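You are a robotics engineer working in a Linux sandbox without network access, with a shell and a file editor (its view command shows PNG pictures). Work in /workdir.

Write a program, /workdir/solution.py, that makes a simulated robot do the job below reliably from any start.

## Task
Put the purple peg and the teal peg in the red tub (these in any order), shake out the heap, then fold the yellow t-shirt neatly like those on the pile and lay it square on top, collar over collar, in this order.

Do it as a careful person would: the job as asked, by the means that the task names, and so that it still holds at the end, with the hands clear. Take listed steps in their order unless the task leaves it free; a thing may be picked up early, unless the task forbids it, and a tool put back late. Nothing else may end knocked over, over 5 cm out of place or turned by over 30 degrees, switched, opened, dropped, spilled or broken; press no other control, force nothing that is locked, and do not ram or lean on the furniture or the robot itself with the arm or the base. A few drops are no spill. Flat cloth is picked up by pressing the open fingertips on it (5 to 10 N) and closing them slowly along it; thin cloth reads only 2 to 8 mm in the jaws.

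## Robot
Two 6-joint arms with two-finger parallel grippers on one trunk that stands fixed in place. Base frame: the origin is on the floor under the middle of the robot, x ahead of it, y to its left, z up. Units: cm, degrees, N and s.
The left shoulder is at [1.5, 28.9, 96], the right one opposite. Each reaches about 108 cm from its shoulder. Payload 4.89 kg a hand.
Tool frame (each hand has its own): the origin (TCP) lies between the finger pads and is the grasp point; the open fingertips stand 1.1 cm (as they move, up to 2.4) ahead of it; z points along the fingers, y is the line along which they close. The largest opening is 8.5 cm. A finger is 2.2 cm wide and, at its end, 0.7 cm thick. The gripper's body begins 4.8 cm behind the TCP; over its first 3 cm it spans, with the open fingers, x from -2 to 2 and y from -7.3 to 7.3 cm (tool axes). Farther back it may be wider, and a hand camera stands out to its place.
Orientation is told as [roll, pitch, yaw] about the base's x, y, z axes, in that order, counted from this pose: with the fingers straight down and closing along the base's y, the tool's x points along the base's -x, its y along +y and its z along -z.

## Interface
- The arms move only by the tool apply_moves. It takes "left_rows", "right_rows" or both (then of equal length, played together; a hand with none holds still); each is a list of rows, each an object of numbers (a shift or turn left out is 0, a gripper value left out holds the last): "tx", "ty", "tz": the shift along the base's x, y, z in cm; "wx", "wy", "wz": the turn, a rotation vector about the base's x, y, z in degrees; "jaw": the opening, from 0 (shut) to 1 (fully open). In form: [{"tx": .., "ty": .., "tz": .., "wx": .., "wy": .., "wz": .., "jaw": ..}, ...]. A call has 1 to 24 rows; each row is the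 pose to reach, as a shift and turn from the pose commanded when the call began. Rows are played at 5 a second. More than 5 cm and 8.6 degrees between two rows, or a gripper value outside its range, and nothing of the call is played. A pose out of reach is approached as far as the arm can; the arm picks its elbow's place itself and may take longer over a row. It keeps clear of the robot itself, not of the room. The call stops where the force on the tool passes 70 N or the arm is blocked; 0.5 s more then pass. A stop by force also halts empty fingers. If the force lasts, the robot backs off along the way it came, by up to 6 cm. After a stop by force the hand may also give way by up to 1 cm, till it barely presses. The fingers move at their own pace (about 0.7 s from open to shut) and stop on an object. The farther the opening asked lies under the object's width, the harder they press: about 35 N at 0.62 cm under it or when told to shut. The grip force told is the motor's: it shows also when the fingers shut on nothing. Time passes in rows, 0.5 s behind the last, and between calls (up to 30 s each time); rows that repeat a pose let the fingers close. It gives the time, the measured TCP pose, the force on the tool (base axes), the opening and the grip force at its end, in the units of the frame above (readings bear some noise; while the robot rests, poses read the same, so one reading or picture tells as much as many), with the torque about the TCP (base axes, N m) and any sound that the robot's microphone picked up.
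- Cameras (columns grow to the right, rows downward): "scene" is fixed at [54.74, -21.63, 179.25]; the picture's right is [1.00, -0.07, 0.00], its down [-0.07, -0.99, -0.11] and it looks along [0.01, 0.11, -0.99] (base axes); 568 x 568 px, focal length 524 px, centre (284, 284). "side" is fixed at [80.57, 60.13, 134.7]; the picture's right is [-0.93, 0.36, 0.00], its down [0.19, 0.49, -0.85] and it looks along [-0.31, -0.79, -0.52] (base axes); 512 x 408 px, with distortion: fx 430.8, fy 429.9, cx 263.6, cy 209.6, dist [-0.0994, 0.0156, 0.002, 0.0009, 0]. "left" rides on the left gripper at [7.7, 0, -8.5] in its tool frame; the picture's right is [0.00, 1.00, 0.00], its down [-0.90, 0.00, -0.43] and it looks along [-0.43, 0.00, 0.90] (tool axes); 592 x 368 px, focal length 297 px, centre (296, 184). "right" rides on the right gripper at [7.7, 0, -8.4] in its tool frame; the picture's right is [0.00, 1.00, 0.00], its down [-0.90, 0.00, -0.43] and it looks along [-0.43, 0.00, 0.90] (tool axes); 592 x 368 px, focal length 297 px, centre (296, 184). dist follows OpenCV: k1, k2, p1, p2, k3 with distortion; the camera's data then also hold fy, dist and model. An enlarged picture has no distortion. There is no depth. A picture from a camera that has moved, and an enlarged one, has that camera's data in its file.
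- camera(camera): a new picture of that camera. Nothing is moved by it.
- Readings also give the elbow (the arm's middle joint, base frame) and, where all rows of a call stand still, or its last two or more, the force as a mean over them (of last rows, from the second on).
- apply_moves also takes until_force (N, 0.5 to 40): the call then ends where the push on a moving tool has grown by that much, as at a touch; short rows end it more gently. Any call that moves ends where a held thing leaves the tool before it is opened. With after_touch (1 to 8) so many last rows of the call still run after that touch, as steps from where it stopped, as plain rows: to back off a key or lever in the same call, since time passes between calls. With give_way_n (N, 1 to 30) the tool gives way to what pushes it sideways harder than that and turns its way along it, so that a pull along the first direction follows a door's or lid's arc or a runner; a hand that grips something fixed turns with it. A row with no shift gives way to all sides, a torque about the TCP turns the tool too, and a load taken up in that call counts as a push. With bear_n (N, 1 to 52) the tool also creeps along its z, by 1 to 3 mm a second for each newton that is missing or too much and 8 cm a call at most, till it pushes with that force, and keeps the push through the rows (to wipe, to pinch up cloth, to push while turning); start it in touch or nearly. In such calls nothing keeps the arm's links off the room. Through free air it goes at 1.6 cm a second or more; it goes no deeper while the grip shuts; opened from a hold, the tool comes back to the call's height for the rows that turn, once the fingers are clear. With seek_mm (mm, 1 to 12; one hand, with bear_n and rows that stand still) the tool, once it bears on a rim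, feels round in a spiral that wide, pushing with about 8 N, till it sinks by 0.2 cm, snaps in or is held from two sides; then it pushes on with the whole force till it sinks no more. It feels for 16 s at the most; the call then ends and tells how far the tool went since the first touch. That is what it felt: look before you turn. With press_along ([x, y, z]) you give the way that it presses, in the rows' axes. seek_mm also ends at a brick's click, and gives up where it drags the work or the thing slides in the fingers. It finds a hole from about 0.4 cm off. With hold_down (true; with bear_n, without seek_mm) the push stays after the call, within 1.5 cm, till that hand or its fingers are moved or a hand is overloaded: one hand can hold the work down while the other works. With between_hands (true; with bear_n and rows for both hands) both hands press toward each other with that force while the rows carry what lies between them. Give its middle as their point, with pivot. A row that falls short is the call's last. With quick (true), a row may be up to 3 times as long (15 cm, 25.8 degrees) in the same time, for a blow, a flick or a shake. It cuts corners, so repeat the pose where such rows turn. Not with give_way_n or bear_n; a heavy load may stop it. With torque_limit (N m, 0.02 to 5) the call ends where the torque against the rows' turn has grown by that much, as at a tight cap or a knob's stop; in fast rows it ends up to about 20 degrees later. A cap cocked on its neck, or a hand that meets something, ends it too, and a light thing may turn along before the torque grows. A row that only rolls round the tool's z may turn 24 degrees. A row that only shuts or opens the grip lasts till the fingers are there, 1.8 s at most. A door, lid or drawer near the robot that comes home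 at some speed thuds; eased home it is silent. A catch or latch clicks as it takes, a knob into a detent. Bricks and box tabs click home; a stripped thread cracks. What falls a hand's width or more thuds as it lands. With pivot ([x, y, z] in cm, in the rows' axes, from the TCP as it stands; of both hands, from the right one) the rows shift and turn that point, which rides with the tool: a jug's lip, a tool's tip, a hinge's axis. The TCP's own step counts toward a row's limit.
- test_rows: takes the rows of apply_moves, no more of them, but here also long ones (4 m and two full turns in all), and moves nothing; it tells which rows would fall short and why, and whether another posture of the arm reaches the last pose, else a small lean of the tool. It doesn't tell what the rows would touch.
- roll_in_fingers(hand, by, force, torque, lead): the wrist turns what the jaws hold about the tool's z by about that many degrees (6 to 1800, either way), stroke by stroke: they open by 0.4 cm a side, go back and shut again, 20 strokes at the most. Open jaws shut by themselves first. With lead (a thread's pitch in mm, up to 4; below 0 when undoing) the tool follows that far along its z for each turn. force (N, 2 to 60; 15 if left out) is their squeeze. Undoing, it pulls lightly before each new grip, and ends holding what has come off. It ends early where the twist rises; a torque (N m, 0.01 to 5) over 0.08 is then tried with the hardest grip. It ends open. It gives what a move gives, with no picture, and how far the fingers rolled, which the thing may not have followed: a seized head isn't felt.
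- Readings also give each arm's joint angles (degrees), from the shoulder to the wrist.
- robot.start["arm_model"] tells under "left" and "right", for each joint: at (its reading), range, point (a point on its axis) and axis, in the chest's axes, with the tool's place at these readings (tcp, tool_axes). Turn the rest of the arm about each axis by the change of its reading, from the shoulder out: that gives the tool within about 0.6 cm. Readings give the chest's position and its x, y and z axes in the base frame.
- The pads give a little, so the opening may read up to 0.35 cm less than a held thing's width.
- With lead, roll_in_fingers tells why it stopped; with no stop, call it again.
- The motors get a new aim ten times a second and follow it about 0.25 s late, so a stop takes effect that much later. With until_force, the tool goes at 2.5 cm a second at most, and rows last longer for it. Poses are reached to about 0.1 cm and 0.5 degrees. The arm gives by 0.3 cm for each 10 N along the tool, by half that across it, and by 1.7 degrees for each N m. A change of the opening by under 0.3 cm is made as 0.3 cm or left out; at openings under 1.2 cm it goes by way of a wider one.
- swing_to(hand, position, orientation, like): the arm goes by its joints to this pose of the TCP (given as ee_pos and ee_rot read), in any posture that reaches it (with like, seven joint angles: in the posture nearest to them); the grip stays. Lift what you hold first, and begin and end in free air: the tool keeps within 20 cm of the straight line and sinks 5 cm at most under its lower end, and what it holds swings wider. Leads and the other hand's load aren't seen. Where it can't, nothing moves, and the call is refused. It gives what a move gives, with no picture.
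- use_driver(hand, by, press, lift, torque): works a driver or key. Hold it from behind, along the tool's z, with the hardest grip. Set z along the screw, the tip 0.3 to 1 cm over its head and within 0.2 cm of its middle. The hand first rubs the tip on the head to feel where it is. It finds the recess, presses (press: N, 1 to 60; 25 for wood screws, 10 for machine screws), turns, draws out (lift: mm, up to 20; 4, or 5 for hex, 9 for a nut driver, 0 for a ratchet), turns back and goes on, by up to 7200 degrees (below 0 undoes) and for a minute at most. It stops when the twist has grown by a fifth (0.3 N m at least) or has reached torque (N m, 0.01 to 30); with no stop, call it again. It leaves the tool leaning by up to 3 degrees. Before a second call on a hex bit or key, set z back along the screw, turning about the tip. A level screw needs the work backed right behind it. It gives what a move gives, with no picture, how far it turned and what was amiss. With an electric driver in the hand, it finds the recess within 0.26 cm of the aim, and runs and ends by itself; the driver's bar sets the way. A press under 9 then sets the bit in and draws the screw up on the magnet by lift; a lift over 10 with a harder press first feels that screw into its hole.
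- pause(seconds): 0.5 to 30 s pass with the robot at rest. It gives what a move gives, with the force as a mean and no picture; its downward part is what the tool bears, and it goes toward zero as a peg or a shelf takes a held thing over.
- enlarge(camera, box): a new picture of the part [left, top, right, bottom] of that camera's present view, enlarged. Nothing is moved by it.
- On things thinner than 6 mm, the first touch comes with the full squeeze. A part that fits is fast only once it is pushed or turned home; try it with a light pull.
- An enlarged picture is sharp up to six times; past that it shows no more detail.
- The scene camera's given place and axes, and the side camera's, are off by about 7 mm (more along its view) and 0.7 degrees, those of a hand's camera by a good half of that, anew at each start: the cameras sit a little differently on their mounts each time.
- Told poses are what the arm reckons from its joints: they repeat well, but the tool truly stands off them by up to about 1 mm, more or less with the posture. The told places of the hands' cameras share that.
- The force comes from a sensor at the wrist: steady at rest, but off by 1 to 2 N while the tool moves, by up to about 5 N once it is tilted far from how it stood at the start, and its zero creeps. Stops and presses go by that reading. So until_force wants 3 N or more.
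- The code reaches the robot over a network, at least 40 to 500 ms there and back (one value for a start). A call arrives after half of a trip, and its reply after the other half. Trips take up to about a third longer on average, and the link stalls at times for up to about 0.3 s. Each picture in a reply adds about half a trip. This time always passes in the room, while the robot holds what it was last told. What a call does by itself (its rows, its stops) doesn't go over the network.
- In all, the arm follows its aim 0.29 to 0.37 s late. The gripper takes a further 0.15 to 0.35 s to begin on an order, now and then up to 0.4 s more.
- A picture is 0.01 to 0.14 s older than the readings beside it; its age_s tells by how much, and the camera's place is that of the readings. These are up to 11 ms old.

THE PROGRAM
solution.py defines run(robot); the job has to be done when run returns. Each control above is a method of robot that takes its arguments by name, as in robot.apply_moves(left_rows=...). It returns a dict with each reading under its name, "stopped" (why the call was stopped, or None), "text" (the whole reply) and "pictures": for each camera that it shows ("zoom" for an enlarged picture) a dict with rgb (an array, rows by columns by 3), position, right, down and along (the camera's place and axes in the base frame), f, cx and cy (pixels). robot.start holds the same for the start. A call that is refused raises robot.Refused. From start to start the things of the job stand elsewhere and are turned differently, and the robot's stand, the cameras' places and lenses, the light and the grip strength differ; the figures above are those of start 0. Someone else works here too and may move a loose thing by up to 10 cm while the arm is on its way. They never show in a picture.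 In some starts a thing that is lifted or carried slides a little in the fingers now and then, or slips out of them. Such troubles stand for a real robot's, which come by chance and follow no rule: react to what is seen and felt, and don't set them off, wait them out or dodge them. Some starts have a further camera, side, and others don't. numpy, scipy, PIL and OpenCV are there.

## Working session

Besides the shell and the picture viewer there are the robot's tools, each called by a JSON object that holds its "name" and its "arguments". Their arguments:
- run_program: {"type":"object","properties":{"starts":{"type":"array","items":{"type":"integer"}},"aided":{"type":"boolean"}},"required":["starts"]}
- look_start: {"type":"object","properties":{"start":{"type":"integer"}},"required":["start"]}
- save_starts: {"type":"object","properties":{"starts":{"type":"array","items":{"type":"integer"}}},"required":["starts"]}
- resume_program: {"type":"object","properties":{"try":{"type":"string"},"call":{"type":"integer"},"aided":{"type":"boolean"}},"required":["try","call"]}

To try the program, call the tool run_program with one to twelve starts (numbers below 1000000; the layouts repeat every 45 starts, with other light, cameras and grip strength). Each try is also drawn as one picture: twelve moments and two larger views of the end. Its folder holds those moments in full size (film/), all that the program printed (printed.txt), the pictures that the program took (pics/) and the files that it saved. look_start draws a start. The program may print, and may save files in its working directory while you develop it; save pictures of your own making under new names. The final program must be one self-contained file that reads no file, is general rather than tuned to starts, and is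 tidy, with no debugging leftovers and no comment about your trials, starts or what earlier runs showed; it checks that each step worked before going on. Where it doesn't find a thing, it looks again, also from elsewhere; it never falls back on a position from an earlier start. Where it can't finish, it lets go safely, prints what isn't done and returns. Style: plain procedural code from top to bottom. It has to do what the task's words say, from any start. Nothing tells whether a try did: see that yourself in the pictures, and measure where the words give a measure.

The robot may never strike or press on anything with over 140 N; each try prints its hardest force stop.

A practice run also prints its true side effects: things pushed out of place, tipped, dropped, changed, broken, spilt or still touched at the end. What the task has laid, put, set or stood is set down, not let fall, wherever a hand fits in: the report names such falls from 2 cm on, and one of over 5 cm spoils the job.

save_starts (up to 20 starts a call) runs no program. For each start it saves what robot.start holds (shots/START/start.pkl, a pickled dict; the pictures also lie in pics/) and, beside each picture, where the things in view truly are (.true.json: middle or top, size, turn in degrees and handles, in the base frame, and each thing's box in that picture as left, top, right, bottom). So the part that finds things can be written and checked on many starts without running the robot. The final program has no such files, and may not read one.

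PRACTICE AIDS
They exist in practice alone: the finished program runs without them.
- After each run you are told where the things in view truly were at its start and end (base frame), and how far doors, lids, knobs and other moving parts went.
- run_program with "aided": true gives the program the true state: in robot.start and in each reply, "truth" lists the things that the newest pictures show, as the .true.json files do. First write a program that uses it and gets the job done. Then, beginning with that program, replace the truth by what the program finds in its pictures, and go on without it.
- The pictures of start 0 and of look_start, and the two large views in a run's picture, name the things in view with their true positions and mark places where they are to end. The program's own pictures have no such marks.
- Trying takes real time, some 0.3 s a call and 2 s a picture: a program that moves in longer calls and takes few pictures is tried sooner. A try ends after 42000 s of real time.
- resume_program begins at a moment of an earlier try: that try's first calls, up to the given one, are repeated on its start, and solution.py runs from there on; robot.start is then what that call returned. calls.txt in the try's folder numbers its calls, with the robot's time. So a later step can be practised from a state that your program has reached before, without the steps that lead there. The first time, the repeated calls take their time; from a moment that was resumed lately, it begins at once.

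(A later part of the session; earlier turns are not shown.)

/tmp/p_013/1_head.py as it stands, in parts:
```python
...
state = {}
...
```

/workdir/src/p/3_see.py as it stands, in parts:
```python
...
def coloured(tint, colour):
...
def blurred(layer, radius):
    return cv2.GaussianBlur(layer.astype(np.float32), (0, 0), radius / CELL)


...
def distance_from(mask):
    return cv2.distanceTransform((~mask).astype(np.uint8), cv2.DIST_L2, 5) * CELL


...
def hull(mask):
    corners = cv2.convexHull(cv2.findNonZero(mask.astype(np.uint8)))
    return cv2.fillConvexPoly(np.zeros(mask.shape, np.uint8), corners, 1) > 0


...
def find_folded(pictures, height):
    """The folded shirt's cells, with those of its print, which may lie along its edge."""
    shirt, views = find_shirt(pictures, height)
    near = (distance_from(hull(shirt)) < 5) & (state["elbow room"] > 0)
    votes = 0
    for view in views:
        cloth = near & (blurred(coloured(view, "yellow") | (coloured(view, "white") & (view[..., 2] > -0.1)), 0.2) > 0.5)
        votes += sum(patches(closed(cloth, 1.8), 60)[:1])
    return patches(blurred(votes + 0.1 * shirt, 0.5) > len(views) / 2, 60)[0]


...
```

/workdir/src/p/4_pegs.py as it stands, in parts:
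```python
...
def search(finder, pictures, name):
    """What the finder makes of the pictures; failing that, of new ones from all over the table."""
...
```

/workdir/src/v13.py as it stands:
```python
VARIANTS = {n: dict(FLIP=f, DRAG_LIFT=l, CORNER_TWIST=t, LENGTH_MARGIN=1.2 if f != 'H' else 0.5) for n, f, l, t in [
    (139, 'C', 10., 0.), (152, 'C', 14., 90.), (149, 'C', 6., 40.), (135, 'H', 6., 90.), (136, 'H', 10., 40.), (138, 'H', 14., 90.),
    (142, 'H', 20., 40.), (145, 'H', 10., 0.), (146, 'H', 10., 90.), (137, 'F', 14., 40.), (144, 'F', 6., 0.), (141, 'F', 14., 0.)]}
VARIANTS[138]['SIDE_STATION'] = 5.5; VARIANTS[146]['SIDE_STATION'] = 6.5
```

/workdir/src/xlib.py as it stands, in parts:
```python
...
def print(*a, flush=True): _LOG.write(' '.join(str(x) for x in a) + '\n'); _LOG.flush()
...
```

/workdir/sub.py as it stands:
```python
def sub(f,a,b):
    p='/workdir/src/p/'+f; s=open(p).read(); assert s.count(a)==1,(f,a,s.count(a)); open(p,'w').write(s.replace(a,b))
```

View /workdir/pics/m.png

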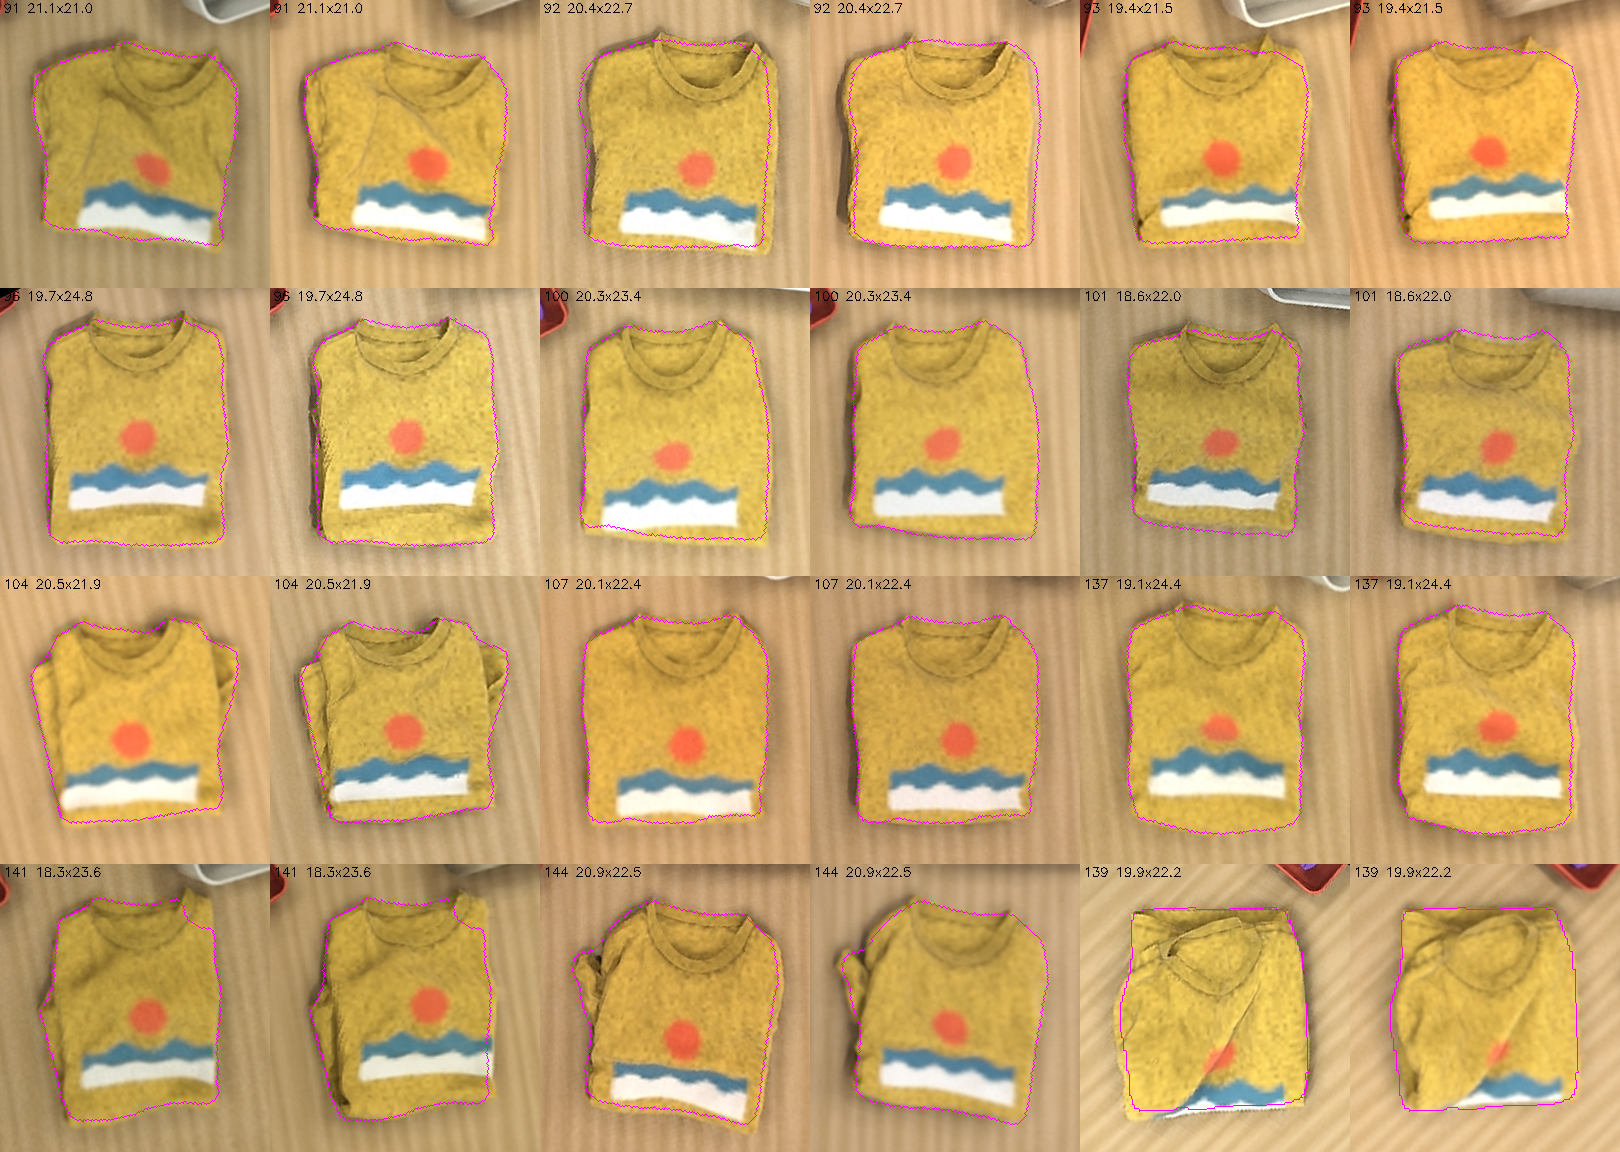

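```bash
cd /workdir; cat > /tmp/e.py <<'E'
import sys; sys.path.insert(0,'/workdir')
from sub import sub
sub('3_see.py','''    near = (distance_from(hull(shirt)) < 5) & (state["elbow room"] > 0)
    votes = 0
    for view in views:
        cloth = near & (blurred(coloured(view, "yellow") | (coloured(view, "white") & (view[..., 2] > -0.1)), 0.2) > 0.5)
''','''    near = distance_from(hull(shirt)) < 5
    votes = 0
    for view in views:
        painted = coloured(view, "white") & (view[..., 2] > -0.1) & (state["elbow room"] > 2)
        cloth = near & (blurred(coloured(view, "yellow") | painted, 0.2) > 0.5)
''')
E
python3 /tmp/e.py; ./build.sh dev src/v13.py; cat /tmp/oc.py; python3 /tmp/oc.py 011 012 013
```

```text
1349 solution.py
import sys,glob,re,pickle,numpy as np
np.set_printoptions(precision=1,suppress=True,linewidth=200)
for run in sys.argv[1:]:
  for d in sorted(glob.glob(f'/workdir/runs/{run}_start*')):
    L=open(d+'/log.txt').read().split('\n')
    if 'FLIP:H' in L[0] or 'FLIP:C' in L[0]: continue
    fr=[l for l in L if l.startswith(('bundle','laid'))]; fs=[f for f in sorted(glob.glob(d+'/*.pkl')) if f.endswith(('bundle.pkl','laid.pkl'))]
    if len(fr)<2: continue
    print(d.split('/')[-1],L[0][8:])
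    for k,(l,f) in enumerate(list(zip(fr,fs))[:3]):
        o=np.array(re.search(r'origin:\[([^\]]*)\]',l).group(1).split(),float); a=np.radians(float(re.search(r'axis:<([^>]*)>',l).group(1)))
        A=np.array([[np.cos(a),np.sin(a)],[-np.sin(a),np.cos(a)]])*([[1],[-1]] if k==0 else 1)
        t=pickle.load(open(f,'rb'))['truth']['yellow t-shirt']
        print('   ',l.split()[0].ljust(7),re.search(r'width:\S+ length:\S+',l).group(0).ljust(26),*[str(A@(np.array(c[:2])-o)).ljust(12) for c in t['own_corners']],'neck',A@(np.array(t['neck'][:2])-o),'c',A@(np.array(t['centre'][:2])-o))
011_start46 {SLEEVE_SLANT:0.3 SLEEVE_LIFT:2.5 STACK_BEND:35 BUNDLE_PITCH:30}
    bundle  width:18.84 length:21.08   [18.7  2.4]  [14.8 -6.3]  [12.7  0.8]  [11.8 -3.7]  neck [20.6 -0.9] c [ 9.1 -0.2]
    laid    width:17.36 length:19.67   [11.6  1.6]  [11.3 -5.6]  [13.7  2.1]  [16.5  1. ]  neck [19.2  0.8] c [8.7 0.5]
011_start52 {SLEEVE_SLANT:-0.15 SLEEVE_LIFT:2.5 STACK_BEND:45 BUNDLE_PITCH:0}
    bundle  width:18.78 length:20.53   [17.6  4.6]  [17.4 -3.7]  [10.4 -0.7]  [10.7  1.3]  neck [21.  -1.1] c [ 9.7 -0.3]
    laid    width:15.72 length:23.6    [15.   5.6]  [13.5  1.5]  [25.6 -5.2]  [11.8  0.2]  neck [19.6  1.1] c [11.9 -0.7]
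011_start54 {SLEEVE_SLANT:-0.15 SLEEVE_LIFT:2.5 STACK_BEND:35 BUNDLE_PITCH:15}
    bundle  width:20.11 length:22.09   [14.1  4.6]  [17.2 -7.6]  [12.1  5.9]  [15.6 -2.1]  neck [22.1 -0.5] c [10.1  0.5]
    laid    width:18.7 length:24.78    [15.4  3.5]  [13.9 -4. ]  [17.3 -7.3]  [16.3  9.1]  neck [17.2 -0.4] c [12.6 -0.2]
011_start59 {SLEEVE_SLANT:0.3 SLEEVE_LIFT:2.5 STACK_BEND:55 BUNDLE_PITCH:15}
    bundle  width:18.49 length:21      [17.1  3.9]  [17.1 -3.2]  [12.2 -2.4]  [11.6 -1.3]  neck [21.1 -1.8] c [ 9.4 -0.1]
    laid    width:17.64 length:23.13   [15.7  6. ]  [14.9 -3. ]  [17.3 -1.9]  [14.5 -0.3]  neck [21.4 -1.9] c [10.7  0.5]
011_start61 {SLEEVE_SLANT:0.3 SLEEVE_LIFT:2.5 STACK_BEND:45 BUNDLE_PITCH:30}
    bundle  width:20.13 length:21.96   [19.5  6. ]  [14.9 -9. ]  [15.6 -6.1]  [14.5  0. ]  neck [22.5 -4.8] c [10.6 -1.3]
    laid    width:19.6 length:22.29    [15.1  3.3]  [12.7 -4.6]  [22.7 -2.7]  [15.7  7.9]  neck [14.1  1.2] c [12.1 -0.3]
012_start100 {CORNER_TWIST:0 DRAG_LIFT:2.5 PAT:True FLIP_DRAG:6}
    bundle  width:19.62 length:21.33   [20.2  3. ]  [18.7 -4.2]  [10.9  2.3]  [13.1 -2.4]  neck [21.4 -0.7] c [ 9.7 -0.4]
    bundle  width:20.27 length:23.22   [18.1  6.1]  [16.8 -5.2]  [12.9  2.5]  [13.3 -2.3]  neck [23.1  0.3] c [10.3  0. ]
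    laid    width:19.97 length:19.86   [17.  6.]    [15.2 -5.7]  [10.7  2.3]  [11.8 -1.6]  neck [21.2 -1.1] c [ 8.5 -0.1]
012_start101 {CORNER_TWIST:40 DRAG_LIFT:2.5 PAT:True FLIP_DRAG:3}
    bundle  width:18.2 length:21.3     [18.6  2.4]  [19.5 -5.2]  [12.1  4.7]  [14.2 -2.2]  neck [22.  -1.6] c [9.9 0.3]
    bundle  width:18.55 length:21.88   [15.   2.3]  [15.4 -5.4]  [13.7  3.6]  [12.8 -1.8]  neck [21.3 -1.8] c [9.3 0.2]
    laid    width:19.09 length:19.4    [16.9  4.6]  [17.9 -2. ]  [12.8  4.6]  [14.3 -0.2]  neck [22.3 -1.9] c [10.   0.7]
012_start104 {CORNER_TWIST:0 DRAG_LIFT:4.5 PAT:True FLIP_DRAG:3}
    bundle  width:18.43 length:21.6    [20.2  3.9]  [22.8 -6.6]  [8.5 0.1]    [9.8 5.2]    neck [20.2  1.2] c [9.9 0.8]
    bundle  width:20.42 length:21.81   [18.2  6.4]  [ 17.9 -10.6] [9.  0.2]    [10.1  5.4]  neck [20.4  0.6] c [9.3 0.6]
    laid    width:20.28 length:20.27   [19.9  5.5]  [ 18.3 -11.4] [ 9.  -0.2]  [10.9  5.3]  neck [20.3 -1.2] c [9.3 0.1]
012_start107 {CORNER_TWIST:40 DRAG_LIFT:4.5 PAT:True FLIP_DRAG:6}
    bundle  width:19.31 length:21.1    [20.1  2.2]  [20.1 -3.9]  [11.5  3.3]  [12.1 -1. ]  neck [21.3 -1.5] c [ 9.8 -0.3]
    bundle  width:20.09 length:21.07   [16.3  4.4]  [16.7 -5.6]  [13.1  2.8]  [11.1 -0.1]  neck [21.1 -1.7] c [8.6 0. ]
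    laid    width:20.99 length:20.19   [18.9  6.2]  [18.2 -4.2]  [13.6  3.1]  [13.5  0.9]  neck [21.  -2.2] c [9.7 0.5]
012_start91 {CORNER_TWIST:40 DRAG_LIFT:2.5 PAT:True FLIP_DRAG:3}
    bundle  width:19.41 length:20.26   [18.   2.2]  [18.6 -4.9]  [10.2  1.6]  [13.2  1.7]  neck [20.7 -2.5] c [ 9.3 -0.5]
    bundle  width:21.13 length:19.72   [17.9  5.1]  [14.2 -7.9]  [11.4  2.6]  [13.6  2.6]  neck [19.7 -4.1] c [ 8.5 -0.6]
    laid    width:20.81 length:19.23   [19.9  5.9]  [16.9 -6.7]  [12.5  3. ]  [15.4  3.8]  neck [20.4 -3.8] c [9.8 0.1]
012_start92 {CORNER_TWIST:0 DRAG_LIFT:4.5 PAT:True FLIP_DRAG:6}
    bundle  width:19.24 length:20.69   [18.   1.5]  [18.1 -3.9]  [12.5  1.5]  [12.7 -0.3]  neck [21.3 -1.7] c [ 9.3 -0.1]
    bundle  width:20.05 length:22.65   [16.3  5.7]  [17.8 -5.3]  [14.4  1.1]  [14.6  0.9]  neck [22.4 -2.5] c [9.8 0.3]
    laid    width:21.27 length:20.83   [18.7  6.8]  [18.5 -5.1]  [13.3  0.9]  [16.7  1.1]  neck [21.3 -4.9] c [ 9.8 -0.2]
012_start93 {CORNER_TWIST:40 DRAG_LIFT:4.5 PAT:True FLIP_DRAG:3}
    bundle  width:18.57 length:20.6    [20.3  4.2]  [21.2 -4.2]  [13.9 -3.6]  [12.8  6.4]  neck [21.4 -0.1] c [10.4  0.1]
    bundle  width:19.31 length:22      [17.4  7.3]  [17.9 -7.5]  [15.3 -5.6]  [12.2  6.5]  neck [21.4 -0.9] c [ 9.8 -0.5]
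    laid    width:20.21 length:20      [19.6  8.1]  [20.1 -7.2]  [15.7 -5.5]  [13.2  7.1]  neck [21.3 -2.6] c [10.3 -0.6]
012_start94 {CORNER_TWIST:0 DRAG_LIFT:2.5 PAT:True FLIP_DRAG:3}
    bundle  width:18.95 length:20.19   [19.3  2.3]  [19.  -4.3]  [8.2 3.8]    [12.  -3.4]  neck [20.5 -1.1] c [9.2 0.1]
    bundle  width:19.65 length:19.41   [14.9  4.8]  [15.3 -6.4]  [9. 3.]      [10.7 -2.4]  neck [19.1 -2.5] c [ 7.5 -0.4]
012_start96 {CORNER_TWIST:40 DRAG_LIFT:2.5 PAT:True FLIP_DRAG:6}
    bundle  width:18.57 length:22.27   [19.1  2.5]  [19.3 -4.2]  [15.  -5.9]  [13.3  0.7]  neck [23.3 -0.8] c [11.1 -0.1]
    bundle  width:19.58 length:24.5    [15.8  5.5]  [13.4 -7.4]  [15.1 -7.6]  [13.8 -1.2]  neck [23.7 -1.4] c [ 9.8 -0.8]
    laid    width:18.43 length:20.89   [18.8  5.5]  [16.  -7.4]  [19.1 -7.7]  [16.6 -1.2]  neck [24.6 -2.4] c [11.8 -1. ]
012_start99 {CORNER_TWIST:40 DRAG_LIFT:4.5 PAT:True FLIP_DRAG:3}
    bundle  width:19.89 length:22.1    [19.4  3.3]  [17.2 -6. ]  [14.7  3.1]  [14.6 -0.7]  neck [23.2 -1.3] c [10.6  0. ]
    bundle  width:20.95 length:24.52   [16.   4.6]  [15.8 -6.8]  [16.8  1.1]  [14.8 -0. ]  neck [24.3 -1.7] c [10.3 -0.4]
013_start137 {FLIP:F DRAG_LIFT:14 CORNER_TWIST:40 LENGTH_MARGIN:1.2}
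    bundle  width:18.11 length:22.34   [17.8  2.8]  [17.2 -3.2]  [13.6  4.8]  [15.  -2.9]  neck [22.9 -0.4] c [10.   0.6]
    bundle  width:19.04 length:24.31   [15.2  3.9]  [14.3 -6. ]  [15.8  4.1]  [14.3 -1.3]  neck [23.9 -1.3] c [10.1  0.6]
    laid    width:18.44 length:22.06   [19.  4.]    [14.  -4.8]  [16.8  2.1]  [18.9 -1.3]  neck [22.3 -3.4] c [10.8  0.5]
013_start141 {FLIP:F DRAG_LIFT:14 CORNER_TWIST:0 LENGTH_MARGIN:1.2}
    bundle  width:17.35 length:21.69   [18.3  4.1]  [19.1 -2. ]  [12.1  0.2]  [10.2  1.1]  neck [21.9 -1.5] c [9.9 0. ]
    bundle  width:18.29 length:24.08   [14.9  7.2]  [17.  -4.1]  [14.3  0.7]  [11.   1.6]  neck [23.6 -1.3] c [10.7  0. ]
    laid    width:18.58 length:22.13   [17.1  9.1]  [17.6 -2.6]  [15.   2.8]  [13.4  3.1]  neck [21.2 -4.6] c [10.4  0.3]
013_start144 {FLIP:F DRAG_LIFT:6 CORNER_TWIST:0 LENGTH_MARGIN:1.2}
    bundle  width:18.98 length:20.73   [17.8  2.5]  [16.5 -4.3]  [11.6  2.6]  [10.1 -1.3]  neck [21.3  0.8] c [ 9. -0.]
    bundle  width:20.93 length:20.96   [16.2  9.8]  [13.7 -7.9]  [13.1  0.9]  [10.5 -0.9]  neck [20.7 -2.6] c [ 8.1 -0. ]
    laid    width:22.12 length:21.8    [19.1 12. ]  [16.7 -8.3]  [14.7  0.6]  [13.9 -0.2]  neck [21.7 -4.3] c [ 9.6 -0.4]
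```

```bash
cd /workdir; cat > /tmp/st.py <<'E'
import sys,glob,re,numpy as np
for run in sys.argv[1:]:
  for d in sorted(glob.glob(f'/workdir/runs/{run}_start*'),key=lambda s:int(s.split('start')[-1])):
    L=open(d+'/log.txt').read().split('\n'); out=[]
    for l in L:
        if l.startswith('  . draw_taut'):
            h=[np.array(x.split(),float) for x in re.findall(r'\| \[([^\]]*)\]',l)]; out.append('span %.1f'%np.linalg.norm(h[0][:2]-h[1][:2]))
        if l.startswith(('frame','strip','bundle','laid')):
            g=lambda k:re.search(k+r':(\[[^\]]*\]|[^ }]*)',l).group(1)
            out.append('%s %.1fx%.1f'%(l[0].upper(),float(g('width')),float(g('length')))+(' s%s a%s'%(np.round(np.array(g('sides')[1:-1].split(),float),1),g('area')) if l[0] in 'fs' else ''))
        if l.startswith('first edge'): out.append('e%.1f'%float(l.split()[2]))
        if l.startswith(('MISSED','TROUBLE','MISHAP')): out.append(l)
        if l.startswith('hem '): out.append('A' if 'True' in l else 'B')
    print(d.split('/')[-1].replace('_start','/').ljust(8),' '.join(out))
E
python3 /tmp/st.py 010 011 012 013
```

```text
Traceback (most recent call last):
  File "/tmp/st.py", line 4, in <module>
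    L=open(d+'/log.txt').read().split('\n'); out=[]
      ~~~~^^^^^^^^^^^^^^
FileNotFoundError: [Errno 2] No such file or directory: '/workdir/runs/010_start1/log.txt'
```

```bash
cd /workdir; python3 /tmp/st.py 009 011 012 013 2>&1 | cut -c1-230
```

```text
Traceback (most recent call last):
  File "/tmp/st.py", line 4, in <module>
    L=open(d+'/log.txt').read().split('\n'); out=[]
      ~~~~^^^^^^^^^^^^^^
FileNotFoundError: [Errno 2] No such file or directory: '/workdir/runs/009_start0/log.txt'
```

```bash
cd /workdir; python3 /tmp/st.py 011 012 013 2>&1 | cut -c1-230
```

```text
011/45   span 39.9 B span 28.6 F 31.9x41.4 s[18.8 19.2] a1362 span 36.7 F 31.7x39.3 s[20.1 20. ] a1292 TROUBLE stopped in row 14 (right hand): the force on the tool passed its limit at 70 N (the readings are from after the stop); 
011/46   span 38.7 A span 27.8 F 30.4x41.8 s[19.7 22.6] a1340 span 45.9 F 30.9x39.1 s[21.6 24.1] a1293 e10.0 S 18.3x40.2 s[ 9.5 10.7] a726.9 B 18.8x21.1 L 17.4x19.7
011/48   span 40.3 B span 28.5 F 31.6x42.0 s[21.5 20.5] a1375 span 44.9 F 31.5x38.3 s[24.4 21.9] a1286 TROUBLE a hand fell short of its goal
011/49   
011/51   
011/52   span 39.7 B span 28.5 F 31.8x42.3 s[18.9 19.8] a1388 span 38.5 F 31.5x39.6 s[21.2 21. ] a1310 e8.8 S 18.9x39.8 s[9.6 9.7] a726.6 B 18.8x20.5 L 15.7x23.6
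011/54   MISHAP the peg is not in the fingers span 39.3 A span 29.2 F 30.9x43.6 s[23.6 22.4] a1439 span 49.8 F 31.4x39.8 s[24.8 24.6] a1346 MISSED the fingers came down on something e9.2 S 18.8x40.2 s[9.7 9.6] a741.9 B 20.1x22.1 L
011/55   
011/56   
011/59   span 39.9 B span 28.4 F 31.6x41.8 s[18.8 20.9] a1365 span 40.8 F 31.8x38.7 s[20.9 22.8] a1294 e8.7 S 18.3x40.2 s[9.4 9.4] a729.1 B 18.5x21.0 L 17.6x23.1
011/61   span 39.9 B span 28.5 F 31.9x40.5 s[17.9 23. ] a1353 span 42.4 F 31.2x38.0 s[19.2 22.1] a1220 e8.1 S 19.7x40.8 s[10.2 10.8] a777.8 B 20.1x22.0 L 19.6x22.3
011/62   TROUBLE the red tub was not found
012/90   MISHAP the peg is not in the fingers span 39.5 B span 28.4 F 31.5x41.0 s[18.8 23. ] a1369 TROUBLE a hand fell short of its goal
012/91   span 38.5 A span 26.6 F 30.3x40.6 s[22.7 19.6] a1267 e8.2 S 18.5x40.6 s[ 9.4 10.2] a735 B 19.4x20.3 B 21.1x19.7 L 20.8x19.2 L 20.9x19.6
012/92   MISHAP the peg is not in the fingers span 37.8 A span 28.2 F 30.1x41.1 s[20.2 20.6] a1280 e8.9 S 18.0x42.8 s[ 9.2 10. ] a771.9 B 19.2x20.7 B 20.1x22.6 L 21.3x20.8 L 21.1x21.3
012/93   MISHAP the peg is not in the fingers span 39.0 B span 27.0 F 31.4x42.1 s[18.4 18.6] a1335 e8.7 S 18.5x42.5 s[9.5 9.4] a764.1 B 18.6x20.6 B 19.3x22.0 L 20.2x20.0 L 20.2x20.3
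012/94   span 38.1 A span 28.7 F 30.7x42.8 s[22.8 22.7] a1399 e8.6 S 18.1x42.8 s[9.2 9.7] a759.6 B 18.9x20.2 B 19.6x19.4 TROUBLE a hand fell short of its goal
012/96   span 40.5 B span 28.7 F 31.7x41.1 s[18.3 21.4] a1350 e9.2 S 18.2x41.9 s[ 9.3 10.2] a766.8 B 18.6x22.3 B 19.6x24.5 L 18.4x20.9 L 18.4x20.9
012/97   span 40.2 B span 28.0 F 31.6x41.5 s[20.1 19.9] a1376 MISSED the fingers came down on something MISSED the fingers came down on something MISSED the fingers came down on something TROUBLE a side of the shirt would not fold
012/99   span 39.3 A span 28.5 F 30.8x42.0 s[21.1 21.4] a1346 e8.9 S 18.6x42.5 s[9.5 9.5] a782.4 B 19.9x22.1 B 20.9x24.5 TROUBLE a hand fell short of its goal
012/100  span 38.7 A span 29.3 F 31.1x43.2 s[21.1 21.4] a1383 e10.0 MISSED the fingers caught no cloth MISSED the fingers caught no cloth S 19.2x43.1 s[ 9.9 10.2] a808.7 B 19.6x21.3 B 20.3x23.2 L 20.0x19.9 L 20.1x20.1
012/101  MISHAP stopped in row 11 (right hand): the held thing left the tool; the commanded pose is now the measured one span 39.8 A span 28.7 F 30.5x42.0 s[24.1 22.2] a1394 e9.4 S 18.1x41.9 s[9.2 9.3] a758.1 B 18.2x21.3 B 18.6x21
012/104  span 40.5 B span 28.1 F 31.6x42.5 s[21.3 19.3] a1390 e10.0 S 17.9x42.8 s[9.1 9.1] a757.9 B 18.4x21.6 B 20.4x21.8 L 20.3x20.3 L 20.2x20.8
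012/107  span 39.1 A span 28.9 F 30.8x42.3 s[23.6 22.2] a1380 e8.7 S 18.7x42.9 s[9.5 9.9] a798.4 B 19.3x21.1 B 20.1x21.1 L 21.0x20.2 L 20.9x20.4
013/135  span 38.9 B span 28.5 F 31.6x40.4 s[18.2 19.3] a1305 e7.2 S 18.1x41.6 s[9.3 9.3] a745.9 B 18.3x21.9 B 19.1x18.0 L 20.6x19.3
013/136  span 37.8 A span 27.4 F 30.1x42.7 s[22.9 21.9] a1358 e7.8 S 17.5x42.2 s[9.2 8.8] a739 B 18.5x20.8 B 19.7x20.3 L 20.5x19.4
013/137  span 38.0 A span 28.8 F 30.8x42.6 s[23.8 19.4] a1362 e8.7 S 16.9x42.7 s[9.1 9.3] a732.2 B 18.1x22.3 B 19.0x24.3 L 18.4x22.1
013/138  span 39.6 B span 29.0 F 32.0x42.1 s[18.5 20.8] a1388 e8.8 S 17.6x42.7 s[9.  9.3] a739.9 B 17.8x21.6 B 18.0x20.5 L 12.3x25.2
013/139  span 38.8 A span 29.0 F 30.3x42.4 s[22.9 20.9] a1355 e8.8 S 17.9x43.8 s[9.4 9.8] a788.8 B 19.7x21.3 L 20.2x18.2
013/141  span 39.9 B span 27.5 F 31.6x41.5 s[21. 20.] a1356 e7.7 S 17.1x42.0 s[8.8 8.7] a714.3 B 17.4x21.7 B 18.3x24.1 L 18.6x22.1
013/142  span 39.0 B span 27.3 F 31.8x41.2 s[19.5 20.5] a1357 e7.3 S 16.8x41.9 s[8.6 8.7] a699.5 B 16.7x21.8 B 17.4x17.2 L 24.1x18.0
013/144  span 38.0 A span 27.6 F 29.4x41.3 s[22.4 19.4] a1273 e9.1 S 17.6x41.2 s[9.7 9.3] a732.7 B 19.0x20.7 B 20.9x21.0 L 22.1x21.8
013/145  MISHAP the peg is not in the fingers MISHAP stopped in row 8 (right hand): the held thing left the tool; the commanded pose is now the measured one span 33.3 A span 23.2 F 27.6x41.1 s[24.6 15.8] a1216 e7.9 S 21.4x40.2 s[1
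013/146  span 39.1 A span 27.9 F 30.5x43.2 s[19.2 20.6] a1322 e8.2 S 17.4x42.7 s[8.9 9.1] a732.6 B 17.9x20.7 B 18.5x22.6 L 21.0x19.8
013/149  span 40.4 B span 27.6 F 31.6x42.1 s[20.8 22.5] a1410 e8.5 S 17.1x42.6 s[8.8 9.1] a739.5 TROUBLE the fingers caught no cloth
013/152  span 39.0 A span 29.9 F 31.1x41.6 s[24.4 22.7] a1400 e9.1 S 18.0x41.4 s[9.3 9.3] a747.4 B 19.3x22.3 L 20.0x22.8
```

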